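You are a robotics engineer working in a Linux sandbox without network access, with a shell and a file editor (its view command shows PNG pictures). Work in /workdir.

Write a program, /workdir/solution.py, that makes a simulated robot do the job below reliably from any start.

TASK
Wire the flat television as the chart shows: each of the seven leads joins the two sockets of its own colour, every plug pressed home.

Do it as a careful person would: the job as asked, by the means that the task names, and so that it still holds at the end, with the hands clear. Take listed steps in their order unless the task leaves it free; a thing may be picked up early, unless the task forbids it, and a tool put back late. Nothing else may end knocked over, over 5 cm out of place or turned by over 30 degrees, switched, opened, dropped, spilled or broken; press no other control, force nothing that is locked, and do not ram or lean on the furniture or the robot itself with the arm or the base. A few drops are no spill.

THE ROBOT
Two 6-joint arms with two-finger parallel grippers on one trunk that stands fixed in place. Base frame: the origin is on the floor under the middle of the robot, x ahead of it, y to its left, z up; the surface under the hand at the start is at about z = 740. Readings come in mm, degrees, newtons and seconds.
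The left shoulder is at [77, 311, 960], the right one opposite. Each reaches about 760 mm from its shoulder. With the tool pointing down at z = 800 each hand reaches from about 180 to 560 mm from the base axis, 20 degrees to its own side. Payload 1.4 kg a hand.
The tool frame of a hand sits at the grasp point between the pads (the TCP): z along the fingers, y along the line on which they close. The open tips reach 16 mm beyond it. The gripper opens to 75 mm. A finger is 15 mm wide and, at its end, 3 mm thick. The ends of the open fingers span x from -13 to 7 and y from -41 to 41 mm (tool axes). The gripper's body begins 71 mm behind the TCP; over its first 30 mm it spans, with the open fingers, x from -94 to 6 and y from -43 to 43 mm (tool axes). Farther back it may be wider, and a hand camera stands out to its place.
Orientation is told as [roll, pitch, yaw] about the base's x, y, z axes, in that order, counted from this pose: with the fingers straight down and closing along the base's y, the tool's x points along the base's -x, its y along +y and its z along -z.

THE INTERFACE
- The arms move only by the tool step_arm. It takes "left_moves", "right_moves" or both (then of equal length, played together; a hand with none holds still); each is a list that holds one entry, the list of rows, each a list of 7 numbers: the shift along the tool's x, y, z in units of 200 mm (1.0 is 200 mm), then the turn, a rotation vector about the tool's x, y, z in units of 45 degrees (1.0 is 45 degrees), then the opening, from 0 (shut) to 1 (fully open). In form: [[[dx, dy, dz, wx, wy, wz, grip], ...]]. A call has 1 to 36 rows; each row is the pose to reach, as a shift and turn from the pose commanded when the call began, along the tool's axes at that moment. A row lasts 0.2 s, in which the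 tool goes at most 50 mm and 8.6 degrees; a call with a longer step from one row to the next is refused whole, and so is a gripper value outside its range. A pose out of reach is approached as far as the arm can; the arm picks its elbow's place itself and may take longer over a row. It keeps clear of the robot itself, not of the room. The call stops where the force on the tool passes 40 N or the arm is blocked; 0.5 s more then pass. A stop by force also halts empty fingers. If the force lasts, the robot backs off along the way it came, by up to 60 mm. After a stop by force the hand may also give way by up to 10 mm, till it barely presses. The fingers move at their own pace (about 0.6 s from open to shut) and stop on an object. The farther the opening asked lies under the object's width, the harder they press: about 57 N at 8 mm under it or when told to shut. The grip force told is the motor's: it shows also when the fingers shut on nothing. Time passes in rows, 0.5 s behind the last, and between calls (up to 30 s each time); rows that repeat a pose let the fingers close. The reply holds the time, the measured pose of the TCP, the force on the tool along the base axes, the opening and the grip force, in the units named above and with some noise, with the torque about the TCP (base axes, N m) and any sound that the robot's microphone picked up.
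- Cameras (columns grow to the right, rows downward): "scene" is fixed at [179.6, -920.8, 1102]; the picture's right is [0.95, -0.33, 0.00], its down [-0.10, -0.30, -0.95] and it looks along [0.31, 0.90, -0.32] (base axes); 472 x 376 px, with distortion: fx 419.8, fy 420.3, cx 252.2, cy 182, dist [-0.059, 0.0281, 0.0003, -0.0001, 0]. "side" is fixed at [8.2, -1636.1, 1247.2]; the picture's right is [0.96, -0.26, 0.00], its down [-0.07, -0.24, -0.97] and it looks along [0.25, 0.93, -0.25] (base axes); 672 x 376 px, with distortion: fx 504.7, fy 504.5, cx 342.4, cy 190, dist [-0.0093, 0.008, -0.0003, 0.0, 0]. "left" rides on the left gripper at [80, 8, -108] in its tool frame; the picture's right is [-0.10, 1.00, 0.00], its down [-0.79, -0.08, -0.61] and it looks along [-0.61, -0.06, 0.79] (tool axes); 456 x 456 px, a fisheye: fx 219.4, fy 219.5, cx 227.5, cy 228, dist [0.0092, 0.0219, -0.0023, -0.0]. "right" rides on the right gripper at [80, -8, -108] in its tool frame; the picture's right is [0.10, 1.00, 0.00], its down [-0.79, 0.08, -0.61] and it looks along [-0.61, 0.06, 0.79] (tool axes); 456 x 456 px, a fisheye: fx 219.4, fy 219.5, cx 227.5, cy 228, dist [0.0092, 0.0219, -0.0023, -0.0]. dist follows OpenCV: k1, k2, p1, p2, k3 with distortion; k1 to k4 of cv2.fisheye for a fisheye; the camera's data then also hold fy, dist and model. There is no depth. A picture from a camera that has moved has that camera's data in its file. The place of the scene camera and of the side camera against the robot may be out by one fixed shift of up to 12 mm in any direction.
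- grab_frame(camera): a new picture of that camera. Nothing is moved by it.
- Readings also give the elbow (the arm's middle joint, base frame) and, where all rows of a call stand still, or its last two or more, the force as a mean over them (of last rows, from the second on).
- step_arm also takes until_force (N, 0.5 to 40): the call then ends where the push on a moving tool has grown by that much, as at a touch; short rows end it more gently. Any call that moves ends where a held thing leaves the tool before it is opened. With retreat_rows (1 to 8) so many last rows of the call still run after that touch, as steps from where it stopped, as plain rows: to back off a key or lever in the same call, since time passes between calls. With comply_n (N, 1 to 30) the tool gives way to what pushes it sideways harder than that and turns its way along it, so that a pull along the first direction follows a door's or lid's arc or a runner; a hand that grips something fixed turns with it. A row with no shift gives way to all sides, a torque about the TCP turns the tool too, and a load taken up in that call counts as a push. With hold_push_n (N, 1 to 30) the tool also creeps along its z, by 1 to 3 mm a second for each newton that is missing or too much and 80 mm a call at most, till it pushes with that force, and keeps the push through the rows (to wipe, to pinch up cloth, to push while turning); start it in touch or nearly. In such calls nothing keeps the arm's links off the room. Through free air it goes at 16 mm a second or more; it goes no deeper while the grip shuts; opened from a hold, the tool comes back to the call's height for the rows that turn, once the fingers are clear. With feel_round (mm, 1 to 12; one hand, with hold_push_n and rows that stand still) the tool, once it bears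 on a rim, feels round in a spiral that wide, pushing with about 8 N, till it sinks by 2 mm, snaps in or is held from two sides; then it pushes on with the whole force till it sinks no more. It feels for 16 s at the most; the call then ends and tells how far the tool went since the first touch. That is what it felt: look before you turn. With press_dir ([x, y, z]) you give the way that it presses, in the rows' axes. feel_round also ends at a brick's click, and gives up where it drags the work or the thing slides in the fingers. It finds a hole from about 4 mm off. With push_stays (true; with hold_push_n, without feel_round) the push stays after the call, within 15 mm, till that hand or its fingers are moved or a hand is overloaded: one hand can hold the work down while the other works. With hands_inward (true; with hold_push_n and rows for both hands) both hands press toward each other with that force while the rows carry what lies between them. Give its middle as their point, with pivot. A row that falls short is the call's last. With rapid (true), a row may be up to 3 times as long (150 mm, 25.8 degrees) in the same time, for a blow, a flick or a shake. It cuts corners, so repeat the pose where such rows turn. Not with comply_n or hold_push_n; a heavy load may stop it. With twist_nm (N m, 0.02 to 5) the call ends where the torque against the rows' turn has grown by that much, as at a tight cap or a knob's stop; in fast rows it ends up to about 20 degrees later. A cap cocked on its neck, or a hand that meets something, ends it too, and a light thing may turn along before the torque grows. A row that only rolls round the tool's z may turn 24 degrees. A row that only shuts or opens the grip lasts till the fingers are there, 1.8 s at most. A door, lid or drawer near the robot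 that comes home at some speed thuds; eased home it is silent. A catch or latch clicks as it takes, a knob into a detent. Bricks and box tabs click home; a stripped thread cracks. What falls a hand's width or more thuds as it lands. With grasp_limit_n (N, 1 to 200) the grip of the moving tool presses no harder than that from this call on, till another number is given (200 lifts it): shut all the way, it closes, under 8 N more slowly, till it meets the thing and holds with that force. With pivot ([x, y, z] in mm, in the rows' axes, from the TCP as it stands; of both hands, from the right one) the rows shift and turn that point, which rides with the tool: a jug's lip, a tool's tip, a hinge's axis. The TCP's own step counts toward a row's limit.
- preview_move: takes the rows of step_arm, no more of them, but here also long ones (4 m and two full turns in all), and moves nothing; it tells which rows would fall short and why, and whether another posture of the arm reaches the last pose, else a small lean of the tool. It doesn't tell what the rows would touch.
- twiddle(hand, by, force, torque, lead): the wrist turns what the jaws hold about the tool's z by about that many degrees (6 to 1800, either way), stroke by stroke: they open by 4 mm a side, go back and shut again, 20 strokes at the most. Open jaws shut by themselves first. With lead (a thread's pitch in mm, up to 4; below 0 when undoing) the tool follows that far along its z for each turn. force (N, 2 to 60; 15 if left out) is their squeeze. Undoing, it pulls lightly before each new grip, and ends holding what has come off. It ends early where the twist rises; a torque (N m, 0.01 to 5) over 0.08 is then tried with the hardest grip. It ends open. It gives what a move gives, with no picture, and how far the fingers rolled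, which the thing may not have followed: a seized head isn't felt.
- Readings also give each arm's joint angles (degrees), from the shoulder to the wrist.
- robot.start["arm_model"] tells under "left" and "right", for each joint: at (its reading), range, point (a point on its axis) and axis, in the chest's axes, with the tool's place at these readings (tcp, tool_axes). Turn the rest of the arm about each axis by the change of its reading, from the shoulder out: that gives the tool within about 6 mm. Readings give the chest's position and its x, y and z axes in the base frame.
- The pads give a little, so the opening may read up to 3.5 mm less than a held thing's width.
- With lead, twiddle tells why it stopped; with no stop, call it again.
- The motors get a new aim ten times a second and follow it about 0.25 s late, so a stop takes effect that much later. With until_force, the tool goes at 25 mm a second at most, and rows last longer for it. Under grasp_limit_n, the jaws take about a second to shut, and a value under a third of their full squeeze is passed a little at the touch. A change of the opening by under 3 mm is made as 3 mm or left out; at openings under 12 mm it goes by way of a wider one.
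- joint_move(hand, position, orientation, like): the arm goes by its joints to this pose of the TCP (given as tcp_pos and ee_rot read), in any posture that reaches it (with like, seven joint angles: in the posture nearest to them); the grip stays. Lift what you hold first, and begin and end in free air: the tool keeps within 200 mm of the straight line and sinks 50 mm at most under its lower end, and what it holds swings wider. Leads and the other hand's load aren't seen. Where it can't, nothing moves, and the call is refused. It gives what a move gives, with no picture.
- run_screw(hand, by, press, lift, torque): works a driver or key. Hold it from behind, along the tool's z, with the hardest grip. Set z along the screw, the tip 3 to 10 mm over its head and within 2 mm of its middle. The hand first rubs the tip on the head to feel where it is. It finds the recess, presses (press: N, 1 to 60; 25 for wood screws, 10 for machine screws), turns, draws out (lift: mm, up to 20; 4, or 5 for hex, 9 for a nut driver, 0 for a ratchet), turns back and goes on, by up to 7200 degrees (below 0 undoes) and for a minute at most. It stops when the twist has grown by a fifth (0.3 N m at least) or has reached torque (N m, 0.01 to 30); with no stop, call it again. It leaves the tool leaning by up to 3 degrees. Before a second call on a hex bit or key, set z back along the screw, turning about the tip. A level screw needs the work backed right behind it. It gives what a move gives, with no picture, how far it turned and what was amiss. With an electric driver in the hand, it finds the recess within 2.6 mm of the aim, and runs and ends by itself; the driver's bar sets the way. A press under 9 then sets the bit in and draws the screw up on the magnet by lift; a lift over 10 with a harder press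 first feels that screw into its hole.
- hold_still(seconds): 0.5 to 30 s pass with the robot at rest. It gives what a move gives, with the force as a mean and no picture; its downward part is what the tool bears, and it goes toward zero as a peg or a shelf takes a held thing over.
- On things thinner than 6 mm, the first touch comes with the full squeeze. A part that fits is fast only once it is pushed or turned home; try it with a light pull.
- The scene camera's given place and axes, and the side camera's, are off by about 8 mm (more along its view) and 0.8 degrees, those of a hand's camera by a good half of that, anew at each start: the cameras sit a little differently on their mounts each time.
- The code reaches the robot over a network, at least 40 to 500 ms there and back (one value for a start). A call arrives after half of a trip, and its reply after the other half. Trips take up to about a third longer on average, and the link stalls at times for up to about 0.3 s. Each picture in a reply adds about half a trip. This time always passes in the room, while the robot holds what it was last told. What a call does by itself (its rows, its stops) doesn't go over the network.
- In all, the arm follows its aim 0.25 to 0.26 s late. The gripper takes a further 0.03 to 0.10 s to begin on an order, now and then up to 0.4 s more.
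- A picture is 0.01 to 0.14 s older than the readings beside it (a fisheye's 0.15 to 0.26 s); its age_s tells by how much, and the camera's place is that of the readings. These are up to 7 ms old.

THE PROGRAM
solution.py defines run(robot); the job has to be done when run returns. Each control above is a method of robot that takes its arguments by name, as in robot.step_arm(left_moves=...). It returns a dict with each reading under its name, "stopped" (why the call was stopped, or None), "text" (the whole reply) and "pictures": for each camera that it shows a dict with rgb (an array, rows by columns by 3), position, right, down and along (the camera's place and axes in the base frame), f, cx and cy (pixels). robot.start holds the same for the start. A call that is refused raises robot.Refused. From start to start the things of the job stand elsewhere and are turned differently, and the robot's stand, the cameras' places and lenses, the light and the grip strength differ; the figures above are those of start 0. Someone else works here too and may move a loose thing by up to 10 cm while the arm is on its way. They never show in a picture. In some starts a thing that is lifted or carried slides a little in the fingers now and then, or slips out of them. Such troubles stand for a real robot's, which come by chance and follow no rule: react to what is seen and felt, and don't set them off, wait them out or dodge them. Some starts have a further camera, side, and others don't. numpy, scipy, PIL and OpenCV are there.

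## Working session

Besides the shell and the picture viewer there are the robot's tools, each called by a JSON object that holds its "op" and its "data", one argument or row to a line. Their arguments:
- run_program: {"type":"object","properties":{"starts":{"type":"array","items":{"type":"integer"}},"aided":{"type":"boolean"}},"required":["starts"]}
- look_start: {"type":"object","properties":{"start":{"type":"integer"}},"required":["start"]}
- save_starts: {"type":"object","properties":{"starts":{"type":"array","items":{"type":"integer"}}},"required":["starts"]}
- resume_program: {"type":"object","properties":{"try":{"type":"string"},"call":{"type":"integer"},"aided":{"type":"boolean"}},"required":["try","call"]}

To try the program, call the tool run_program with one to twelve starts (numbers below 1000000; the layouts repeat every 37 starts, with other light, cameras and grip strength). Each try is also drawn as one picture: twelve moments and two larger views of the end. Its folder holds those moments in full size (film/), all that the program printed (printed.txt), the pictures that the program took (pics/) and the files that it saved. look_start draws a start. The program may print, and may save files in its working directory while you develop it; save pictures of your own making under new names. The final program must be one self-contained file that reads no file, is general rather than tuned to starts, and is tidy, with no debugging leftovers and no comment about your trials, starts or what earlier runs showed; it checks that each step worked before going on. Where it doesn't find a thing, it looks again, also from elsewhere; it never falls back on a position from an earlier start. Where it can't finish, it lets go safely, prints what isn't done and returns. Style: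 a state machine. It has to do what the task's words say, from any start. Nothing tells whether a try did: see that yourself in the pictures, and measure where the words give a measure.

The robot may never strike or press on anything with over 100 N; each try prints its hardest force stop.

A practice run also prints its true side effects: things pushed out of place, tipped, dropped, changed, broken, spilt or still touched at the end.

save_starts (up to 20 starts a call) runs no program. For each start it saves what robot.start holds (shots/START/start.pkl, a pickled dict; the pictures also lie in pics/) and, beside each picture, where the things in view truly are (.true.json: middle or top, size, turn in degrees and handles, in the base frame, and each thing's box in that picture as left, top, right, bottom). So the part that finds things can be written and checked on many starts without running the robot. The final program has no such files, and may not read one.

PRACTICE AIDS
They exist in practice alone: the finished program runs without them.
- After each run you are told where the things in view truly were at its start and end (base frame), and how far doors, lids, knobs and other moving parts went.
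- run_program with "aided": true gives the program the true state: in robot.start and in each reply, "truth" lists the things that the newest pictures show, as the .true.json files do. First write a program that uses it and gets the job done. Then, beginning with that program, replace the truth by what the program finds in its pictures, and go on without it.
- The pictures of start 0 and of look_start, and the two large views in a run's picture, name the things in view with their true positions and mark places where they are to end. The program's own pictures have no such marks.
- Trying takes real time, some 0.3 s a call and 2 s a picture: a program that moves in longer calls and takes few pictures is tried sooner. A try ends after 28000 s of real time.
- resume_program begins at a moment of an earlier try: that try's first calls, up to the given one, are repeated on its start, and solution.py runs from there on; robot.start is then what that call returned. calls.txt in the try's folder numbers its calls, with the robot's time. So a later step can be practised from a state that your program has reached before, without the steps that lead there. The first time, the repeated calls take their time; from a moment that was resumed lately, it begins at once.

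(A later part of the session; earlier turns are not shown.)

View /workdir/v/a.png

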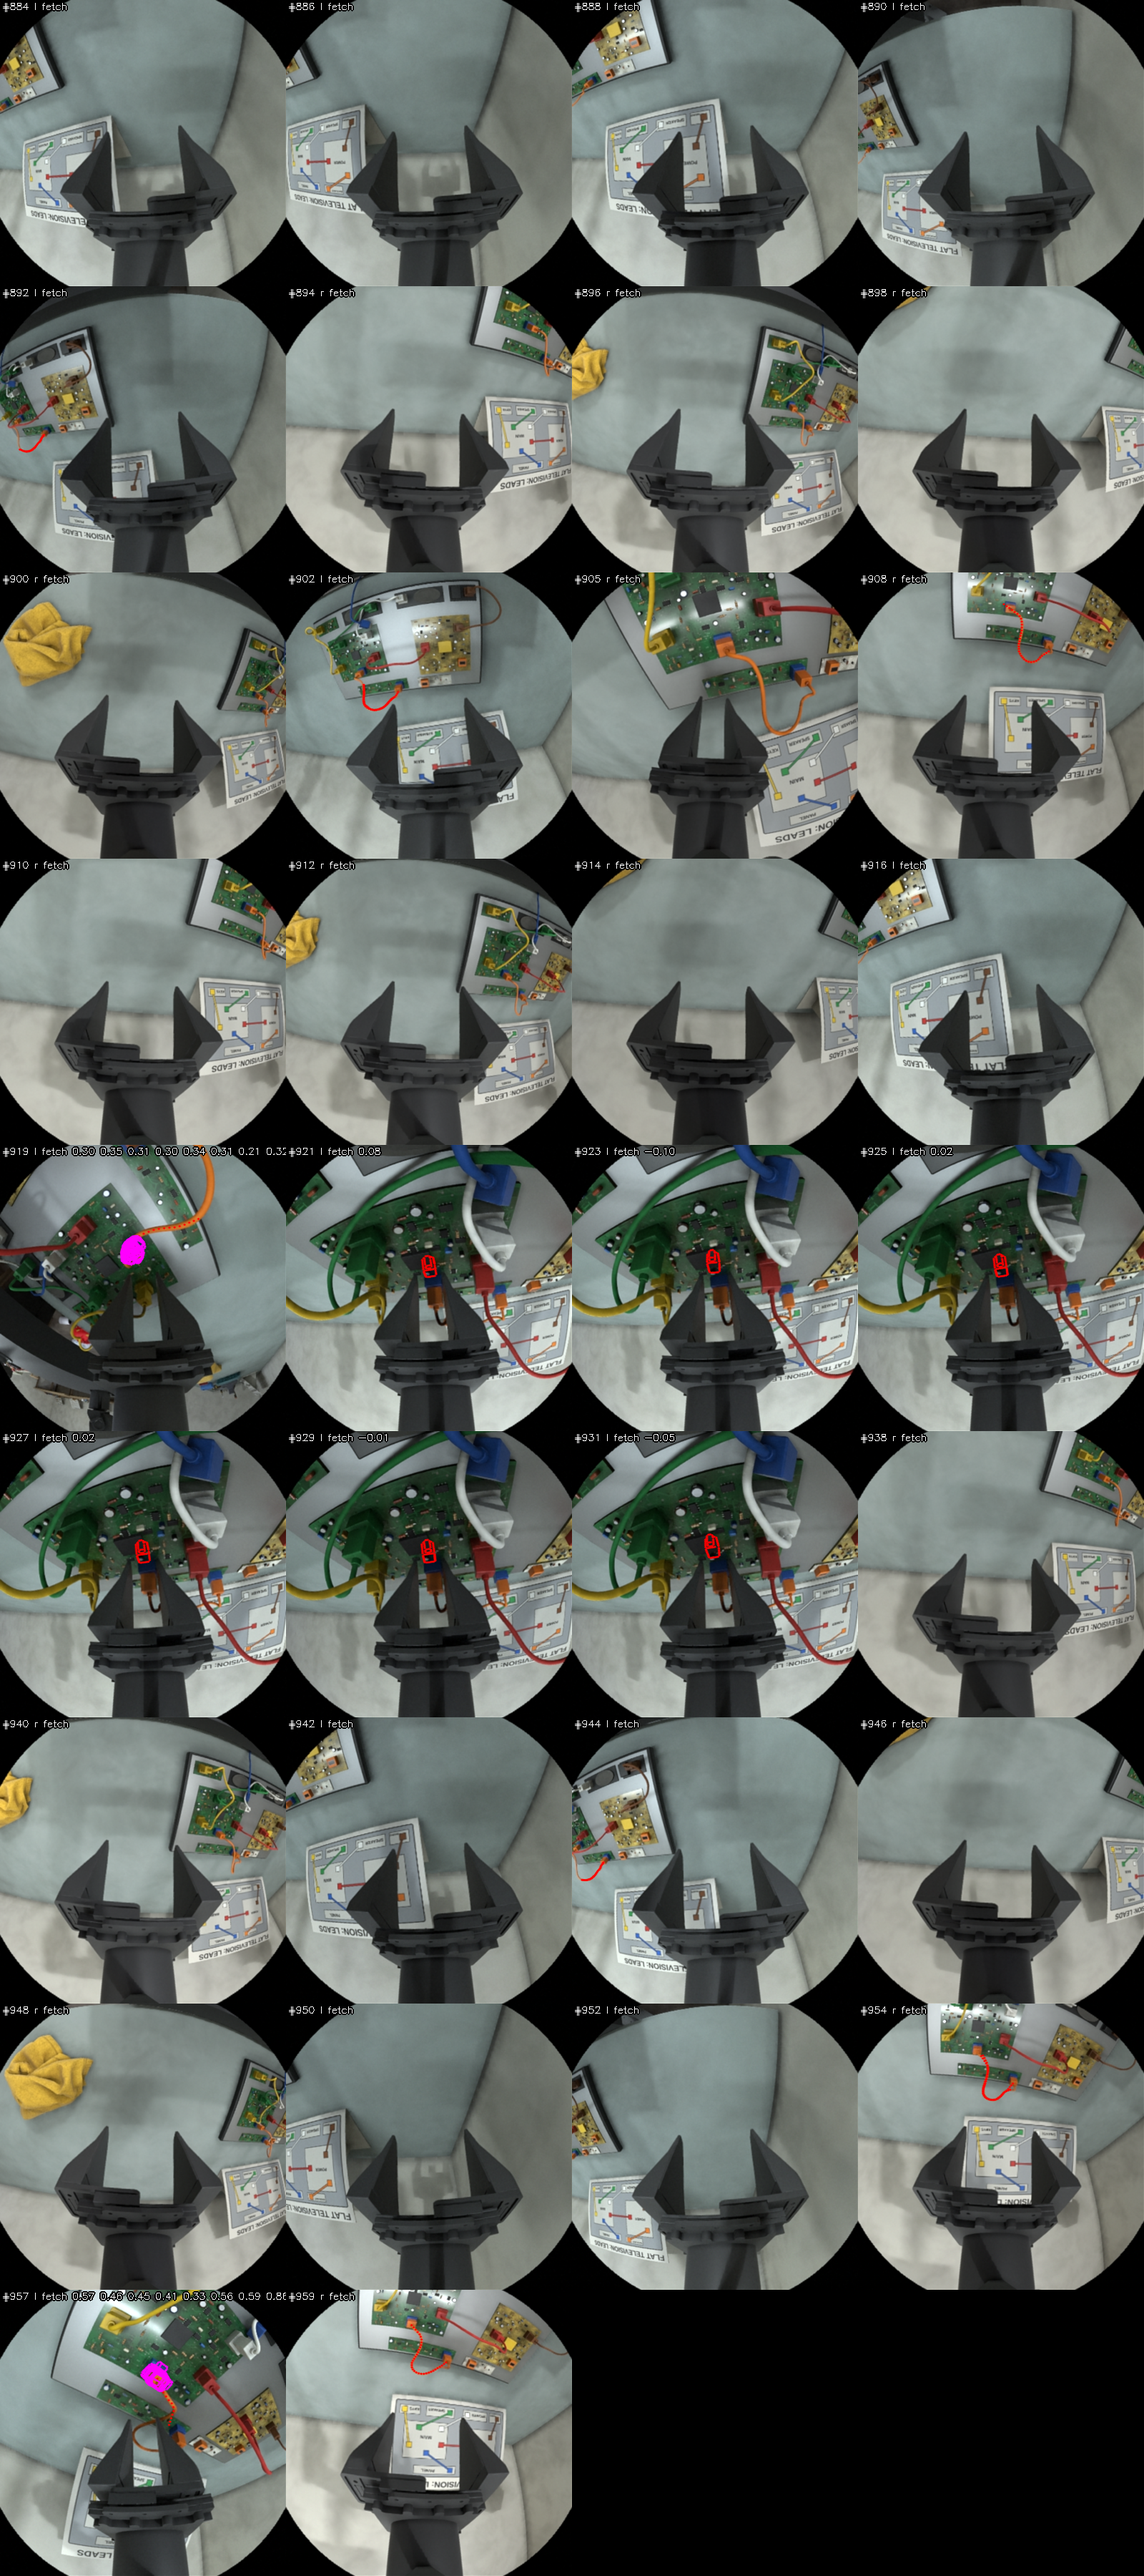

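```bash
cd /workdir && ./l2.sh 043_1 587 624 | grep -v "rise lag\|RECOVER" | cut -c1-120 | head -50; sed -n 575,663p src/b_see.py
```

```text
#587 loose blue 0.53 [460.5 71. 744.] [451.6 -12.5 744.]
#587 SETBACK the lead lies out of reach
#587 FETCH blue left ('right', ('blue', 0), 90, False) {}
#589 loose blue 0.47 [301.2 -63.1 770.5] [302. -147.1 770.5]
#593 loose blue 0.21 [246.7 -105.6 770.5] [254.4 -189.3 770.5]
#595 loose blue 0.25 [436.8 51.9 770.5] [441.9 -31.9 770.5]
#599 loose blue 0.25 [605. 479.8 744.] [521. 476.7 744.]
#601 loose blue 0.47 [367.5 482.5 744.] [450.7 470.4 744.]
#607 loose blue 0.37 [603.4 478.7 744.] [519.8 470.6 744.]
#609 loose blue 0.46 [367.4 480.7 744.] [451.3 478. 744.]
#609 pick left 0.29 [375. 481. 757.] 65 False
#612 loose blue 0.67 [366.6 481.4 744.] [449.9 470.8 744.]
#612 plug l 0.52 [6. -2.3 57.4] 69 88 d [-0.6 11.1 0.1 -2.2 -0.1 -1.3]
#612 plug l 0.51 [6.1 -2.3 57.2] 69 88 d [-0.6 11.3 0.1 -2.4 -0.1 -1.2]
#612 plug l -0.00 [-9.4 -1.7 93.2] 5 -86 d [-0.7 -27.9 -0.8 25. -14. 57.9]
#612 plug l -0.02 [-12.6 -2.1 112.6] 145 5 d [4.9 -46.9 2.1 -27.2 -13.1 -5.5]
#612 plug l 0.34 [0.2 -3. 69.4] -104 -85 d [0. -2.2 0.4 10.5 35.5 1.6]
#612 plug l 0.24 [3.2 -2.1 59.6] -125 -86 d [-0.4 7.9 1.7 -11.8 -35.3 0.4]
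#612 plug l 0.50 [6. -2.3 57.3] 69 88 d [-0.6 8. -7.9 -47.5 -0.6 -1.3]
#612 plug l -0.07 [-29.3 -3. 105.8] 6 41 d [12.3 -35.8 31.2 -10.7 -3.7 19.6]
#612 plug l 0.20 [-5.2 -4.9 91.9] -13 -1 d [4.2 -18.3 17.1 47.1 4. 21.]
#612 plug l 0.25 [5.9 -2.5 55.4] -39 88 d [0.7 9.4 -8.8 27.6 16.2 -32.6]
#612 plug l 0.34 [-7.8 -4.6 86.] -75 -4 d [-2.1 -14.9 14.4 -27.4 -20.1 108.7]
#612 pick left 0.03 [374. 481. 765.] 65 False
#614 plug l 0.59 [7.2 -1.3 40.9] 65 89 d [-1.7 2.7 1.1 3. 0.9 -0.5]
#616 plug l 0.57 [4.4 -0.8 20.8] 65 89 d [-0.1 3.6 0.4 -0.1 0.1 0.9]
#618 plug l 0.48 [5.4 -0. 10.2] 63 88 d [-0.2 3.7 0. 1.6 -0.1 -0.9]
#619 grip left 0 gap 12.2 z [374.5 482.6 763.6]
#622 plug l 0.88 [4.5 0.1 10.9] 63 89 d [0.1 -2.9 -0.1 -0. -0.2 -1.2]
#622 plug l 0.82 [5.2 0.2 9.6] 63 89 d [0.2 -4.4 -0. 0.1 -0.3 -0.8]
#622 plug l 0.44 [5.2 0.2 9.6] 63 89 d [0.2 -4.4 -0. 0.1 -0.3 -0.8]
#622 TAKE_OVER blue right -90 ('right', ('blue', 0), 90, False) {'left': (63, 3, 'n')}
#622 pass 0.62 [356. 1. 1045.] [-10. 34. 151.] [104. 73. 86.]
#624 plug l 0.89 [5. 0.3 10.1] 63 -90 d [0.3 -0.9 0.1 0.1 -0.6 0.3]
# ---------------------------------------------------------------- leads lying about

LEAD_LENGTH = {"brown": 221, "orange": 242, "blue": 243, "white": 245, "green": 243, "red": 256, "yellow": 256}
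TRACE_STEP = 7.0


def level(angle):
    """Level unit vectors with these headings."""
    angle = np.radians(angle)
    return np.stack([np.cos(angle), np.sin(angle), np.zeros_like(angle)], -1)


def colour_at(view, colour, points):
    uv = view.project(points)
    return sample(view.cues, uv, CUES.index(colour)) * view.sees(uv)


def rings(points, *radii):
    """Twelve points round each point at each radius."""
    return points[..., None, :] + np.vstack([radius * level(np.arange(0, 360, 30.0)) for radius in radii])


def shade_likeness(view, colour, points):
    """Orange and brown share their hue: how much a plug at each point is of the one that is sought."""
    if colour not in ("orange", "brown"):
        return 1
    chroma = np.ptp(sample(view.rgb, view.project(rings(points, 4, 11))), axis=-1).max(-1)
    chroma /= np.median(sample(view.rgb, view.project(rings(points, 24)))[..., 1], -1) + 0.05
    return ramp(chroma, *((0.5, 0.7) if colour == "orange" else (0.7, 0.5)))


def plug_likeness(view, colour, points):
    """How much a plug of this colour seems to lie at each point."""
    core, around = (np.sort(colour_at(view, colour, rings(points, radius)), -1) for radius in (4, 24))
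    likeness = (core[..., 2:].mean(-1) - around[..., 9]) * shade_likeness(view, colour, points)
    return ramp(likeness, 0, 0.2 if colour == "white" else 0.6)


def cable_likeness(view, colour, points, across):
    """How much a cable of this colour seems to run through each point."""
    if colour == "brown":
        # So thin, brown shows little hue; but no other cable is both warmer and less red than the ground.
        uv = view.project(points + np.multiply.outer([0, 6, -6], across))
        on, *beside = np.log(sample(view.rgb, uv) + 0.05)
        red, green, blue = np.moveaxis(on - beside, -1, 0)
        ridge = np.minimum(red - blue, 0.25 * (red - blue) - red) / 0.1
        ridge *= ramp(red - green - 1.2 * (green - blue), 0.2, 0.05)
        return np.tanh(np.maximum(ridge, 0)).mean(0) ** 2 * view.sees(uv[0])
    offsets = (0, 5, -5, 11, -11) if colour == "white" else (0, 5, -5)
    on, *beside = colour_at(view, colour, points + np.multiply.outer(offsets, across))
    return np.tanh(np.maximum(on - np.sort(beside, 0)[len(beside) // 2], 0) / (0.1 if colour == "white" else 0.3))


def flat_ground(points):
    return points * [1, 1, 0] + TABLE_Z * Z


def trace_cable(view, colour, plug, whole, ground):
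    """The likeliest course of a cable that leaves this plug, whole or a stretch, and its score (0 to 1)."""
    angle = np.arange(0, 360, 4.0)
    paths, score = np.tile(plug - 5 * Z, (len(angle), 1, 1)), np.zeros(len(angle))
    steps = round((LEAD_LENGTH[colour] - 5 if whole else 90) / TRACE_STEP)
    for step in range(steps):
        bends = np.array([-16, -7, 0, 7, 16]) if step > 1 else np.zeros(1)
        angle, score = (angle[:, None] + bends).ravel(), (score[:, None] - (bends / 35) ** 2).ravel()
        paths = np.repeat(paths, len(bends), 0)
        head = ground(paths[:, -1] + TRACE_STEP * level(angle)) + 4 * Z
        paths = np.concatenate([paths, head[:, None]], 1)
        if 1 < step < steps - 2:
            score += cable_likeness(view, colour, head, level(angle + 90))
            order = np.argsort(-score)
            _, first = np.unique(np.round(np.c_[head[:, :2] / 1.2, angle / 8])[order], axis=0, return_index=True)
            keep = order[np.sort(first)[:250]]
            paths, angle, score = paths[keep], angle[keep], score[keep]
    score = score / (steps - 4)
    if whole:
        ends = paths[:, -1, None] + 5 * Z + level(angle)[:, None] * [[-7], [0], [7]]
        score *= 0.7 + 0.3 * plug_likeness(view, colour, ends).max(1)
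    return paths[np.argmax(score)], score.max()


def lying_spots(view, allowed, ground, decoys):
    """A grid of places for a lying plug, and which of them are allowed, near enough and not by one of the decoys."""
    grid = np.stack(np.meshgrid(np.arange(130, 800, 3.0), np.arange(-700, 740, 3.0), 0, indexing="ij"), -1)
    grid = ground(grid[:, :, 0]) + 9 * Z
    near = (norm(grid - view.eye) < 600) & (np.hypot(grid[..., 0] - 60, np.abs(grid[..., 1]) - 300) < 590)
    return grid, np.all([allowed(grid), near, *(norm(grid - decoy) > 25 for decoy in decoys)], 0)
```

```bash
cd /workdir && sed -n 135,308p src/b_see.py
```

```text
                step = np.linalg.solve(slope.T * weight @ slope + np.diag(stiffness),
                                       slope.T * weight @ offset - stiffness * away)
            pose = pose @ twist(step)
            found = float(np.mean((np.abs(offset - slope @ step) < 0.8) & (trust > 0.12)))
        return pose, found

    def rate(self, probes, poses, edge_weight=1.0):
        """How well a model fits at each pose: its colour inside, none outside, and contrast at its edges."""
        inner, outer, cue, filling, filling_cue = probes
        uv = self.project(put(poses, np.vstack([inner, outer, filling])))
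        limit = np.array(self.rgb.shape[1::-1]) - 1
        u, v = np.moveaxis(np.clip(uv + 0.5, 0, limit).astype(int), -1, 0)
        free = self.free[v, u, 0]
        colour = self.cues[v, u, np.r_[cue, cue, filling_cue]] * free
        n = len(inner)
        both = free[:, :n] * free[:, n:2 * n] if len(filling) else 1
        score = ((colour[:, :n] - colour[:, n:2 * n]) * both).mean(1)
        if len(filling):
            score += 0.5 * colour[:, 2 * n:].mean(1)
        if edge_weight:
            a, b = self.rgb[v[:, :n], u[:, :n]], self.rgb[v[:, n:2 * n], u[:, n:2 * n]]
            contrast = norm(a - b) / (norm(a + b) / 2 + 0.4)
            score += edge_weight * (both * contrast / (contrast + 0.1)).mean(1)
        return score

    def search(self, probes, prior, spread, about=None, count=2500, edge_weight=1.0):
        """The best-rated pose round the prior; spread is along and about the axes of the frame 'about'."""
        about = prior if about is None else about
        x = RANDOM.normal(size=(count, 6))
        for width in (0.35, 0.22, 0.14, 0.08, 0.04, 0.0):
            x = np.clip(x, -3.2, 3.2)
            poses = about @ twist(x * spread) @ inv(about) @ prior
            score = self.rate(probes, poses, edge_weight) - 0.004 * np.square(x).sum(1)
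            order = np.argsort(-score)
            elite = x[order[:max(4, int(120 * width))]]
            x = np.vstack([elite, elite[RANDOM.integers(len(elite), size=count // 3)]
                           + RANDOM.normal(size=(count // 3, 6)) * width * RANDOM.uniform(0.3, 1.2, (count // 3, 1))])
        return poses[order[0]], float(score[order[0]])


def finger_outline(gap, side, root=False):
    corners = np.vstack([FINGER, [(-60, 3, -58)]]) if root else FINGER[:-1]
    return (corners + [0, gap / 2, 0]) * [1, side, 1]


def along_line(corners, step):
    """Evenly spread points of a polyline, and its direction at each."""
    points, tangents = [], []
    for a, b in zip(corners[:-1], corners[1:]):
        count = max(1, round(norm(b - a) / step))
        points += [a + (b - a) * (i + 0.5) / count for i in range(count)]
        tangents += [unit(b - a)] * count
    return np.array(points), np.array(tangents)


def calibrate_mount(view, nominal):
    """The camera's true place on the tool, from where its own open fingers show."""
    parts = []
    for side in (1, -1):
        corners = put(inv(nominal), finger_outline(view.gap, side))
        for stretch, step in ((corners[:3], 2.5), (corners[2:6], 1.0), (corners[5:], 2.0)):
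            points, tangent = along_line(stretch, step)
            parts.append((points, tangent, side * unit(np.cross(tangent, points))))
    points, tangent, outward = (np.vstack(part) for part in zip(*parts))
    cue = np.full(len(points), CUES.index("dark"))
    spread = np.array([3, 3, 5, 0.4, 0.4, 0.4])
    pose, _ = view.search((points - 1.5 * outward, points + 1.5 * outward, cue, points[:0], cue[:0]), view.pose, spread)
    pose, found = view.fit(lambda *_: (points, tangent, outward, cue), pose, view.pose, 2 * spread, (4, 3, 2, 2, 1.5))
    return nominal @ inv(pose) @ view.pose, found


def finger_probes(view, tool, gap):
    """Points in and round the outline that the other hand's two fingertips have together in a picture."""
    eye, fingers = put(inv(tool), [view.eye])[0], [(FINGER_TIP + [0, gap / 2, 0]) * [1, side, 1] for side in (1, -1)]
    hulls = [cv2.convexHull(np.float32(view.project(put(tool, corners))), returnPoints=False)[:, 0]
             for corners in fingers]
    rims, probes = [corners[hull] for corners, hull in zip(fingers, hulls)], []
    for rim, other in zip(rims, rims[::-1]):
        points, tangent = along_line(np.vstack([rim, rim[:1]]), 2)
        outward = unit(np.cross(tangent, points - eye))
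        outward *= np.sign((outward * (points - rim.mean(0))).sum(-1))[:, None]
        shown = [cv2.pointPolygonTest(np.float32(view.project(put(tool, other))), uv, True) < -1
                 for uv in view.project(put(tool, points + outward))]
        layers = np.stack([points + depth * outward for depth in (-1.1, 1.1, -3)])
        probes.append(layers[:, shown & (points[:, 2] > -21)])
    inner, outer, filling = np.concatenate(probes, 1)
    cue = np.full(len(inner), CUES.index("finger"))
    return inner, outer, cue, filling, cue


def find_hands(views, skew, slack):
    """How far the second of two hands that face each other stands off its pose, as the first one counts it.

    Each hand's camera sees the other's fingertips from the side; returns that shift and how well they fit.
    """
    middle = shift(place(views[0].tool + views[1].tool) / 2)
    probes = [finger_probes(view, shift(way * skew) @ other.tool, other.gap)
              for view, other, way in zip(views, views[::-1], (1, -1))]

    def cost(x):
        moves = middle @ twist(x) @ inv(middle)
        scores = views[0].rate(probes[0], moves @ views[1].tool) + views[1].rate(probes[1], inv(moves) @ views[0].tool)
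        return 0.02 * np.square((x - np.r_[skew, 0, 0, 0]) / np.repeat([slack, 2.5], 3)).sum(-1) - scores / 2

    grid = np.array([*product(*[spaced(1.4 * slack, 0.3 * slack)] * 3, [0], [0], [0])]) + np.r_[skew, 0, 0, 0]
    x, misfit = optimise(cost, grid[np.argmin(cost(grid))], np.repeat([1.3, 2], 3), 400)
    return put(middle @ twist(x) @ inv(middle), [place(views[1].tool)])[0] - place(views[1].tool), -misfit


class Boxes:
    """A rigid model of boxes, each (middle, size, cue); one without height is a flat patch."""

    def __init__(self, boxes, step):
        self.middle, size = (np.array([box[i] for box in boxes], float) for i in (0, 1))
        self.half = size / 2
        self.cue = np.array([CUES.index(box[2]) for box in boxes])
        rows = []
        for index, (middle, half) in enumerate(zip(self.middle, self.half)):
            for axis in range(3):
                tangent, first, second = np.roll(np.eye(3), -axis, 0)
                count = int(np.ceil((2 * half[axis] - 2) / max(step, half[axis] / 10)))
                for a, b in ((1, 1), (1, -1), (-1, 1), (-1, -1)):
                    normals = a * first, b * second
                    if half[2] == 0 and min(normals[0][2], normals[1][2]) < 0:
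                        continue
                    for t in (np.arange(max(count, 0)) + 0.5) / max(count, 1) * 2 - 1:
                        point = middle + half * (normals[0] + normals[1]) + tangent * t * (half[axis] - 1)
                        rows.append((*point, *tangent, *normals[0], *normals[1], index))
        rows = np.array(rows)
        self.points, self.tangent, self.first, self.second = (rows[:, i:i + 3] for i in (0, 3, 6, 9))
        self.owner = rows[:, 12].astype(int)

    def hidden(self, points, eye):
        """Whether a box lies between each point and the eye, both in the model's frame."""
        way = unit(eye - points)
        way = np.where(np.abs(way) < 1e-6, 1e-6, way)[:, None]
        a, b = ((self.middle + s * (self.half - 0.1) - points[:, None]) / way for s in (-1, 1))
        near, far = np.minimum(a, b).max(-1), np.maximum(a, b).min(-1)
        return ((far > np.maximum(near, 0.5)) & (self.half[:, 2] > 0)).any(1)

    def outline(self, view, pose, masked=True):
        """The edge points that the view shows, with tangents, outward directions and cues."""
        eye = put(inv(pose), [view.eye])[0]
        way = unit(eye - self.points)
        a, b = ((way * normal).sum(1) for normal in (self.first, self.second))
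        flat = self.half[self.owner, 2] == 0
        rim = flat | (a * b < 0)
        outward = self.first + self.second
        outward[flat, 2] = 0
        across = unit(np.cross(self.tangent, way))
        outward = across * np.sign((across * outward).sum(1) + 1e-9)[:, None]
        keep = (flat | (np.maximum(a, b) > 0)) & (rim | (np.minimum(a, b) > 0.2))
        keep &= np.abs((way * self.tangent).sum(1)) < 0.97
        keep[keep] = ~self.hidden(self.points[keep], eye)
        if masked:
            keep &= view.sees(view.project(put(pose, self.points - outward)))
        cue = np.where(rim, self.cue[self.owner], CUES.index("none"))
        return self.points[keep], self.tangent[keep], outward[keep], cue[keep]

    def probes(self, view, pose, depth, most=160, masked=False):
        """Points just inside and outside the outline, and on the boxes' faces, for View.rate."""
        points, _, outward, cue = self.outline(view, pose, masked)
        every = max(1, len(points) // most)
        points, outward, cue = points[::every], outward[::every], cue[::every]
        coloured = cue < CUES.index("dark")
        owner = np.argmin(np.abs(np.abs(points[:, None] - self.middle) - self.half).sum(-1)
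                          + 1e3 * (cue[:, None] != self.cue), 1)
        filling = (points + self.middle[owner])[coloured] / 2
        return points - depth * outward, points + depth * outward, cue, filling[::2], cue[coloured][::2]


# ---------------------------------------------------------------- the television and its plugs

# The television's frame lies in the plane of the sockets' tops; each slot is long along its y.
```

```bash
cd /workdir && sed -n 318,574p src/b_see.py; ls dev; cat dev/lv.py
```

```text
TV_COARSE, TV_FINE = Boxes(BOARDS, 8), Boxes(HOUSINGS, 4)
TV_WHOLE = Boxes(BOARDS + HOUSINGS, 6)
TV_SHARP = Boxes(HOUSINGS + SLOTS, 3)


def tv_guess(x, y, yaw):
    return shift(x, y, SOCKET_TOP) @ turn(Z, yaw)


def find_tv(view, guess, slack):
    """The television's pose from a view high above it, and the share of its edges found."""
    spread = np.array([slack, slack, 6, 2, 2, 3 + slack / 8])
    pose, _ = view.search(TV_COARSE.probes(view, guess, 12), guess, spread, edge_weight=0)
    return track_tv(view, pose, 6, 2.0)


def track_tv(view, prior, slack, tilt):
    """The television's pose near a prior that may be off by a shift and by a turn about the camera."""
    spread = np.array([slack] * 3 + [tilt] * 3)
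    pose, _ = view.search(TV_WHOLE.probes(view, prior, 4, 220, masked=True), prior, spread, view.pose, 1500, 0.3)
    pose, _ = view.search(TV_FINE.probes(view, pose, 2, 220, masked=True), pose, spread / 3, view.pose, 900, 0.5)
    return view.fit(TV_SHARP.outline, pose, pose, [10, 10, 10, 3, 3, 3], (3, 3, 2, 2, 1.5))


# A plug's frame lies in the middle of its body: z points to the tongue, x across its 13 mm, y across its 16 mm.
PLUG_TIP, PLUG_BACK, SEAT_HEIGHT = 17.0, 10.0, 10.0
PLUG_BOXES = (((0, 0, 13.5), (6.1, 12.1, 7.1)), ((0, 0, 0), (12.9, 16, 20)))
PLUG_RODS = ((2.85, -10, -14.4), (1.6, -14.4, -24))
PLUGS = {colour: Boxes([(*PLUG_BOXES[0], "none"), (*PLUG_BOXES[1], colour if colour in HUES else "none")], 1.8)
         for colour in SOCKETS}
PLUG_SKETCH = Boxes([(*box, "dark") for box in (*PLUG_BOXES, ((0, 0, -18), (3, 3, 16)))], 3.5)
OPPONENT = unit(np.array([(1, 1, 1), (1, -1, 0), (1, 1, -2.0)]))


def roll_between(a, b):
    """How far plug b is turned about its axis against plug a; half a turn makes no difference."""
    return (heading((inv(a) @ b)[..., :3, 0]) + 90) % 180 - 90


def plug_faces(eye):
    """The corners of the eight faces that a plug turns to an eye: tongue, body, then boot and cable."""
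    faces, square, across = [], np.array([(1, 1), (1, -1), (-1, -1), (-1, 1)]), unit(np.cross(Z, eye))
    for middle, size in PLUG_BOXES:
        for axis, side in enumerate(np.where(eye > middle, 1, -1)):
            faces.append(middle + np.roll(np.c_[np.full(4, side), square * [1, side]], axis, 1) * size / 2)
    for radius, near, far in PLUG_RODS:
        faces.append(np.outer([near, far, far, near], Z) + np.outer(square[:, 0] * radius, across))
    return np.vstack(faces)


class PlugPatch:
    """The part of a picture round a plug, to be matched by a drawing of that plug."""

    def __init__(self, view, colour, pose):
        uv = view.project(put(pose, [(x, y, z) for x in (-9, 9) for y in (-9, 9) for z in (-21, 18)]))
        limit = np.array(view.rgb.shape[1::-1])
        self.corner = np.clip(uv.min(0) - 9, 0, limit - 20).astype(int)
        end = np.clip(uv.max(0) + 9, self.corner + 20, np.minimum(limit, self.corner + 120)).astype(int)
        box = np.s_[self.corner[1]:end[1], self.corner[0]:end[0]]
        self.view, self.shape = view, view.rgb[box].shape[:2]
        self.image = view.rgb[box].reshape(-1, 3) @ OPPONENT.T
        self.free = cv2.erode(view.free[box], np.ones((3, 3))).ravel()
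        self.cue = view.cues[box][..., CUES.index(colour)].ravel()
        self.pixels = np.indices(self.shape)[::-1].reshape(2, -1).astype(np.float32)
        middle, front = view.project(put(pose, [0 * Z, PLUG_BACK * Z])) - self.corner
        along = np.clip((self.pixels.T - middle) @ unit(front - middle) / (norm(front - middle) + 3), -1.2, 1.2)
        self.shading = np.c_[along, along ** 2 - 0.3]

    def blur(self, flat, width=1.05):
        image = np.ascontiguousarray(flat.reshape(*self.shape, -1), np.float32)
        return cv2.GaussianBlur(image, (0, 0), width).reshape(len(flat), -1)

    def draw(self, poses):
        """For each pose and face, the share of each pixel that the face covers."""
        eye = put(inv(poses[0]), [self.view.eye])[0]
        corners = self.view.project(put(poses, plug_faces(eye))).reshape(-1, 8, 4, 2) - self.corner
        normal = (unit(np.roll(corners, -1, -2) - corners)[..., ::-1] * [-1, 1]).astype(np.float32)
        inside = np.clip(normal @ self.pixels - (normal * corners).sum(-1, keepdims=True).astype(np.float32), -0.5, 0.5)
        cover, rest = np.maximum(inside[:, :, :2] + inside[:, :, 2:], 0).prod(2), 1
        for part in np.argsort([10 - eye[2], 0, eye[2] + 10]):
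            cover[:, 3 * part:3 * part + 3] *= rest
            rest = rest - cover[:, 3 * part:3 * part + 3].sum(1, keepdims=True)
        return cover

    def improve(self, pose, prior, spread):
        """One step towards the pose whose drawing matches best; returns it and the mismatch before the step."""
        nudge = np.array([0.2, 0.2, 0.2, 1, 1, 1])
        covers = self.draw(pose @ twist(np.vstack([np.zeros(6), np.diag(nudge)])))
        faces = self.blur(covers[0].T)
        through = 1 - faces.sum(1, keepdims=True)

        # What lies behind the plug is guessed from the pixels round it, and trusted as far as these are alike.
        sums = ramp(through, 0.96, 1) * np.c_[self.image, self.image ** 2, np.ones(len(faces))]
        sums = self.blur(sums, 2) + 0.01 * self.blur(sums, 6) + 1e-4 * sums.mean(0) + 1e-9
        behind, squares = np.split(sums[:, :6] / sums[:, 6:], 2, 1)
        base = np.average(self.image, 0, faces[:, 3:6].sum(1) ** 4 * self.free * (0.05 + self.cue) + 1e-6)
        noise = np.square((0.03 + 0.05 * norm(base)) * np.array([1, 0.6, 0.6]))
        variance = noise + 3 * through ** 2 * np.maximum(squares - behind ** 2, 0)

        # Each face has one shade of the body's colour, or of grey; the light may fade along the plug.
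        wanted, weight = self.image - through * behind, self.free[:, None] / variance
        shades = tints = np.array([base[0] * X] * 3 + [base] * 5) + 1e-3 * X
        ridge, light = np.array([0.5, 10, 10]) / noise, np.ones((len(faces), 1))
        for _ in range(3):
            lit = faces * light
            weighted = lit.T * weight.T[:, None]
            normal = weighted @ lit + ridge[:, None, None] * np.eye(8)
            usual = np.c_[tints[:, 0], tints[:, 1:] * np.maximum(shades[:, :1] / tints[:, :1], 0.1)]
            shades = np.linalg.solve(normal, weighted @ wanted.T[..., None] + (ridge * usual).T[..., None])[..., 0].T
            plain = faces @ shades
            trust = weight * plain * (1 - through) ** 8
            fade = np.linalg.solve(self.shading.T * (trust * plain).sum(1) @ self.shading + 2000 * np.eye(2),
                                   self.shading.T @ (trust * (wanted - plain)).sum(1))
            light = 1 + self.shading @ fade[:, None]
            residual = wanted - light * plain
            misfit = (residual ** 2 / variance).sum(1) / 4
            weight = (self.free / (1 + misfit))[:, None] / variance

        change = (covers[1:] - covers[0]) / nudge[:, None, None].astype(np.float32)
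        slope = self.blur((np.c_[shades, np.ones(8)].T.astype(np.float32) @ change).T).reshape(-1, 4, 6)
        slope = np.swapaxes(slope[:, :3] * light[..., None] - slope[:, 3:] * behind[..., None], 0, 1)
        slope = slope - lit @ np.linalg.solve(normal, weighted @ slope)
        pull = np.swapaxes(slope * weight.T[..., None], 1, 2) / 2
        away, stiffness = untwist(inv(prior) @ pose), 1 / np.square(spread)
        step = np.linalg.solve((pull @ slope).sum(0) + np.diag(stiffness),
                               1.5 * (pull @ residual.T[..., None]).sum(0)[:, 0] - stiffness * away)
        mismatch = (self.free @ (np.log1p(misfit) + np.log(variance / noise).sum(1) / 8)
                    + (ridge * np.square(shades - usual)).sum() / 4 + 2 * np.square(away) @ stiffness)
        return pose @ twist(step), mismatch


def spaced(spread, step, most=np.inf):
    count = int(min(1.7 * spread, most) / step + 0.5)
    return step * np.arange(-count, count + 1)


class PlugScan:
    """Rates sketches of a plug, slid over a picture, by the run of the edges and by the colour inside."""
    INSIDE, RIM = np.array([(x, y, z) for x in (-4, 4) for y in (-5, 5) for z in (-7, -2, 2, 7)], float), 150

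    def __init__(self, view, colour):
        if colour in HUES:
            tint = view.cues[..., CUES.index(colour)] - 0.7
        else:
            tint = -view.cues[..., :len(HUES)].max(-1) - ramp(view.cues[..., CUES.index("dark")], 0.7, 1)
        maps = np.moveaxis(np.dstack([view.grain, tint]) * view.free, -1, 0)
        self.view, self.maps = view, np.pad(maps, ((0, 0), (self.RIM,) * 2, (self.RIM,) * 2))

    def rate(self, pose, slides=np.zeros((1, 2), int)):
        points, tangent, _, _ = PLUG_SKETCH.outline(self.view, pose, False)
        uv = self.view.project(put(pose, np.vstack([points, self.INSIDE])))
        run = heading(self.view.project(put(pose, points + tangent)) - uv[:len(points)])
        grain = np.round(run * GRAINS / 180) % GRAINS
        u, v = np.clip(uv + 0.5, 0, np.array(self.view.rgb.shape[1::-1]) - 1).astype(int).T + self.RIM
        spots = np.ravel_multi_index((np.r_[grain, [GRAINS] * len(self.INSIDE)].astype(int), v, u), self.maps.shape)
        group = np.r_[np.abs(tangent[:, 2]), [2] * len(self.INSIDE)] == np.arange(3)[:, None]
        weights = (group / np.maximum(group.sum(1, keepdims=True), 1)).astype(np.float32)
        across, along, tint = weights @ self.maps.take(spots[:, None] + slides @ [1, self.maps.shape[2]])
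        return np.sqrt(np.maximum(across, 0.02) * np.maximum(along, 0.02)) + 0.6 * tint

    def search(self, prior, spread):
        """The pose of the best sketch among many of different sizes and turns."""
        view, width, swing = self.view, spread[:3].max(), spread[3:5].max()
        distance, way, middle = norm(place(prior) - view.eye), unit(place(prior) - view.eye), view.project(place(prior))
        scale = width * view.focal[0] / distance
        slides = np.stack(np.meshgrid(*[spaced(1.6 * scale, 2, self.RIM - 2)] * 2), -1).reshape(-1, 2)
        best = -np.inf, prior
        for roll, depth, tilt in product(spaced(spread[5], 26, 85), spaced(width, 0.09 * distance), spaced(swing, 9)):
            rot = (turn(way, tilt) @ prior @ turn(Z, roll))[:3, :3]
            score = self.rate(frame(rot, place(prior) + depth * way), slides)
            oddness = np.square([roll / spread[5], depth / width, tilt / swing]).sum()
            score -= 0.01 * (np.square(norm(slides) / scale) + oddness)
            if score.max() > best[0]:
                ray = view.ray(middle + slides[score.argmax()])
                best = score.max(), frame(rot, view.eye + (distance + depth) * ray)
        return best[1]


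def receded(view, plug, sign=1):
    """Blur makes a plug look smaller, and so farther off: where it seems to be, or with sign -1, where it then is."""
    way = place(plug) - view.eye
    return frame(plug[:3, :3], view.eye + way / (1 - sign * norm(way) / 4700))


def edge_share(view, colour, plug):
    """The share of a plug's edges that a picture shows at this pose."""
    pose = receded(view, plug)
    return view.fit(PLUGS[colour].outline, pose, pose, np.full(6, 0.05), (1.5,))[1]


def find_plug(view, colour, prior, spread):
    """A plug's pose near a prior (spread: along and about the plug's axes), and how well it fits (0 to 1)."""
    model, spread = PLUGS[colour], np.array(spread, float)
    pose = prior = receded(view, prior)
    scan = PlugScan(view, colour) if spread[:3].max() > 3 else None
    if scan:
        pose = scan.search(prior, spread)
    patch, guesses = PlugPatch(view, colour, pose), [pose]
    pose = pose @ turn(Z, roll_between(pose, prior))
    depths = (-8, 0, 8) if spread[:3].max() > 8 else (-4, 0, 4)
    for roll in np.arange(-90, 90, 18.0):
        for depth in depths if abs(roll) < 2.5 * spread[5] else ():
            start = shift(depth * unit(place(pose) - view.eye)) @ pose @ turn(Z, roll)
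            guess, _ = view.fit(model.outline, start, prior @ turn(Z, roll), np.minimum(spread, 12), (4, 3, 2, 1.5))
            if all(norm(untwist(inv(other) @ guess) / np.repeat([1.5, 5], 3)) > 1 for other in guesses):
                guesses.append(guess)
    for keep, steps in ((4, 1), (2, 3), (1, 3), (1, 4)):
        ranked = []
        for guess in guesses:
            for _ in range(steps):
                guess, mismatch = patch.improve(guess, prior, spread)
            ranked.append((mismatch, guess))
        guesses = [guess for _, guess in sorted(ranked, key=lambda entry: entry[0])[:keep]]
    plug = receded(view, guesses[0], -1)
    found = edge_share(view, colour, plug)
    return plug, (found + scan.rate(guesses[0])[0]) / 2 if scan else found


def axis_plane(view, plug):
    """The normal of the plane in which a picture shows a plug's axis to lie."""
    return unit(np.cross(place(plug) - view.eye, plug[:3, 2]))


def rate_plugged(view, colour, socket):
    """How much a picture shows a plug home in this socket: about 1 if so, below 0 if the dark slot lies open.

    It is None if the socket is not in plain view.
    """
    lines = np.array([[(x, y, 0) for y in (-3.5, 0, 3.5)] for x in (0, -6.5, 6.5)])
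    uv = view.project(put(socket, lines[:, None] + np.array([*product((-1.5, 0, 1.5), (-1.5, 0, 1.5), [0])])[:, None]))
    if not view.sees(uv).all() or norm(place(socket) - view.eye) > 350:
        return None
    slot, *rims = sample(view.rgb, uv).max(-1).mean(-1)
    plug, _ = find_plug(view, colour, socket @ shift(SEAT_HEIGHT * Z) @ DOWN, (1, 1, 1, 2, 2, 2))
    likeness = PlugScan(view, colour).rate(receded(view, plug))[0] + 0.2 * (colour == "white")
    return likeness / 0.55 - ramp((slot / np.minimum(*rims)).min(), 0.65, 0.45)


def is_wound(view, colour):
    """Whether a cable of this colour runs across the side of a finger that faces the hand's camera."""
    z = np.arange(-10, -57, -1.0)
    y = view.gap / 2 + np.outer((0.3, 0.5, 0.7), np.interp(-z, -FINGER[4:, 2], FINGER[4:, 1]))
    lines = np.stack(np.broadcast_arrays(6, [y, -y], z), -1)
    return sample(view.cues, view.project(put(view.tool, lines)), CUES.index(colour)).max(-1).min(-1).max() > 0.6


def fit_offsets(sightings, tv):
    """Each arm's joint offsets and the television's pose, from (hand, joints, television in the tool's frame)."""
    def residuals(x):
        errors = [untwist(inv(tv_guess(*x[:3]) @ inv(seen)) @ forward(hand, q + x[3:].reshape(2, 6)[HANDS.index(hand)]))
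                  for hand, q, seen in sightings]
        return np.r_[(errors / np.repeat([1.5, 0.4], 3)).ravel(), x[3:] / np.tile([2, 0.8, 0.8, 2.5, 2, 2], 2)]

    x = least_squares(residuals, np.r_[place(tv)[:2], heading(tv[:3, 0]), np.zeros(12)], loss="soft_l1").x
    return dict(zip(HANDS, x[3:].reshape(2, 6))), tv_guess(*x[:3])


C.pkl
R.pkl
R2.pkl
R3.pkl
S.pkl
b0.py
ba.py
ba2.py
ba3.py
base0.py
base1.py
base2.py
base3.py
bg.pkl
blk.py
cam0.py
cov.py
e1.py
e30.py
e31.py
e32.py
e33.py
e34.py
e35.py
e36.py
e37.py
e38.py
e39.py
e60.py
e61.py
e62.py
ed.py
endview.py
feas.py
feas2.py
feas3.py
final_041.py
g1.pkl
g1.py
g2.pkl
g2.py
g3.py
g4.pkl
g4.py
head.py
hook.py
k.py
kf.py
kf2.py
kin.py
kin0.py
lib.py
lv.py
mounts.pkl
oor.py
pm.py
pp.py
roll.py
so.py
sol_042.py
sol_043.py
sq.py
src_021
src_023
src_024
src_024b
src_025
src_028
src_032
src_034
src_035
src_036
src_040
src_042
src_043
t.py
t10.py
t2.py
t3.py
t5.py
t6.py
t7.py
t8.py
t9.py
t_far.py
t_insp.py
t_loop.py
t_ly.py
t_pass.py
t_pk.py
t_re.py
t_refit.py
t_th.py
t_tilt.py
t_white.py
t_wind.py
t_wrap.py
t_wrap2.py
t_wrap3.py
t_z.py
t_z2.py
tb.py
te.py
tk.py
tl.py
tp.py
tp2.py
tp3.py
tq.py
tq2.py
tq3.py
tq4.py
tr.py
ts.py
ts2.py
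tt.py
tu.py
tv1.py
tv2.py
tv3.py
tv4.py
tvs.pkl
tw.py
u.py
w1.py
w2.py
w3.py
w4.py
x.npy
x1.py
x2.py
x3.py
x4.py
x5.py
x6.py
x7.py
from u import *
def looks(run):
    d=glob.glob(f'/workdir/runs/{run}')[0]; L=pickle.load(open(d+'/L.pkl','rb'))
    fs=sorted((f for f in glob.glob(d+'/pics/*.png') if '/000_' not in f),key=lambda f:int(os.path.basename(f).split('_')[0]))
    for r,f in zip(L,fs): r['file']=f
    return L
def mkview(r):
    p=dict(r['pic']); p['rgb']=cv2.imdecode(p['rgb'],1) if p['rgb'] is not None else cv2.imread(r['file'])[:,:,::-1]; return View(p,r['tool'],r['mount'],r['gap'],r['bal'])
def show(r,rad=45,sc=4,gain=150,draw=True):
    v=mkview(r); pts=[]; c=None; t=f"#{r['n']} {r['h'][0]} {r['state']}"
    for f in r['fits']:
        if f[0]=='plug':
            _,col,prior,spread,pose,fo=f; P=PLUGS[col].outline(v,pose)[0]; pts.append((v.project(put(pose,P)),(0,0,255) if not pts else (255,0,255))); c=v.project(put(pose,[(0,0,3)]))[0]; t+=f' {fo:.2f}'
        if f[0]=='tv':
            P=TV_SHARP.outline(v,f[1])[0]; pts.append((v.project(put(f[1],P)),(255,255,0)))
        if f[0]=='lead' and f[2] is not None and f[3]>.4: pts.append((v.project(f[2]),(0,0,255)))
    if c is None or rad>200: c=(228,228); sc=rad*sc/228; rad=228
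    return label(crop(v,c,rad,sc,pts if draw else [],gain),t)
if __name__=='__main__':
    ims=[]; rad=float(os.environ.get('R',45)); sc=float(os.environ.get('S',340))/2/rad
    for a in sys.argv[1:]:
        run,ns=a.split(':'); L=looks(run.replace('_','_start'))
        for n in ns.split(','):
            lo,hi=(n.split('-')*2)[:2]
            ims+=[show(r,rad,sc,draw=not os.environ.get('RAW')) for r in L if int(lo)<=r['n']<=int(hi)]
    sheet(ims,int(os.environ.get('N',4)))
```

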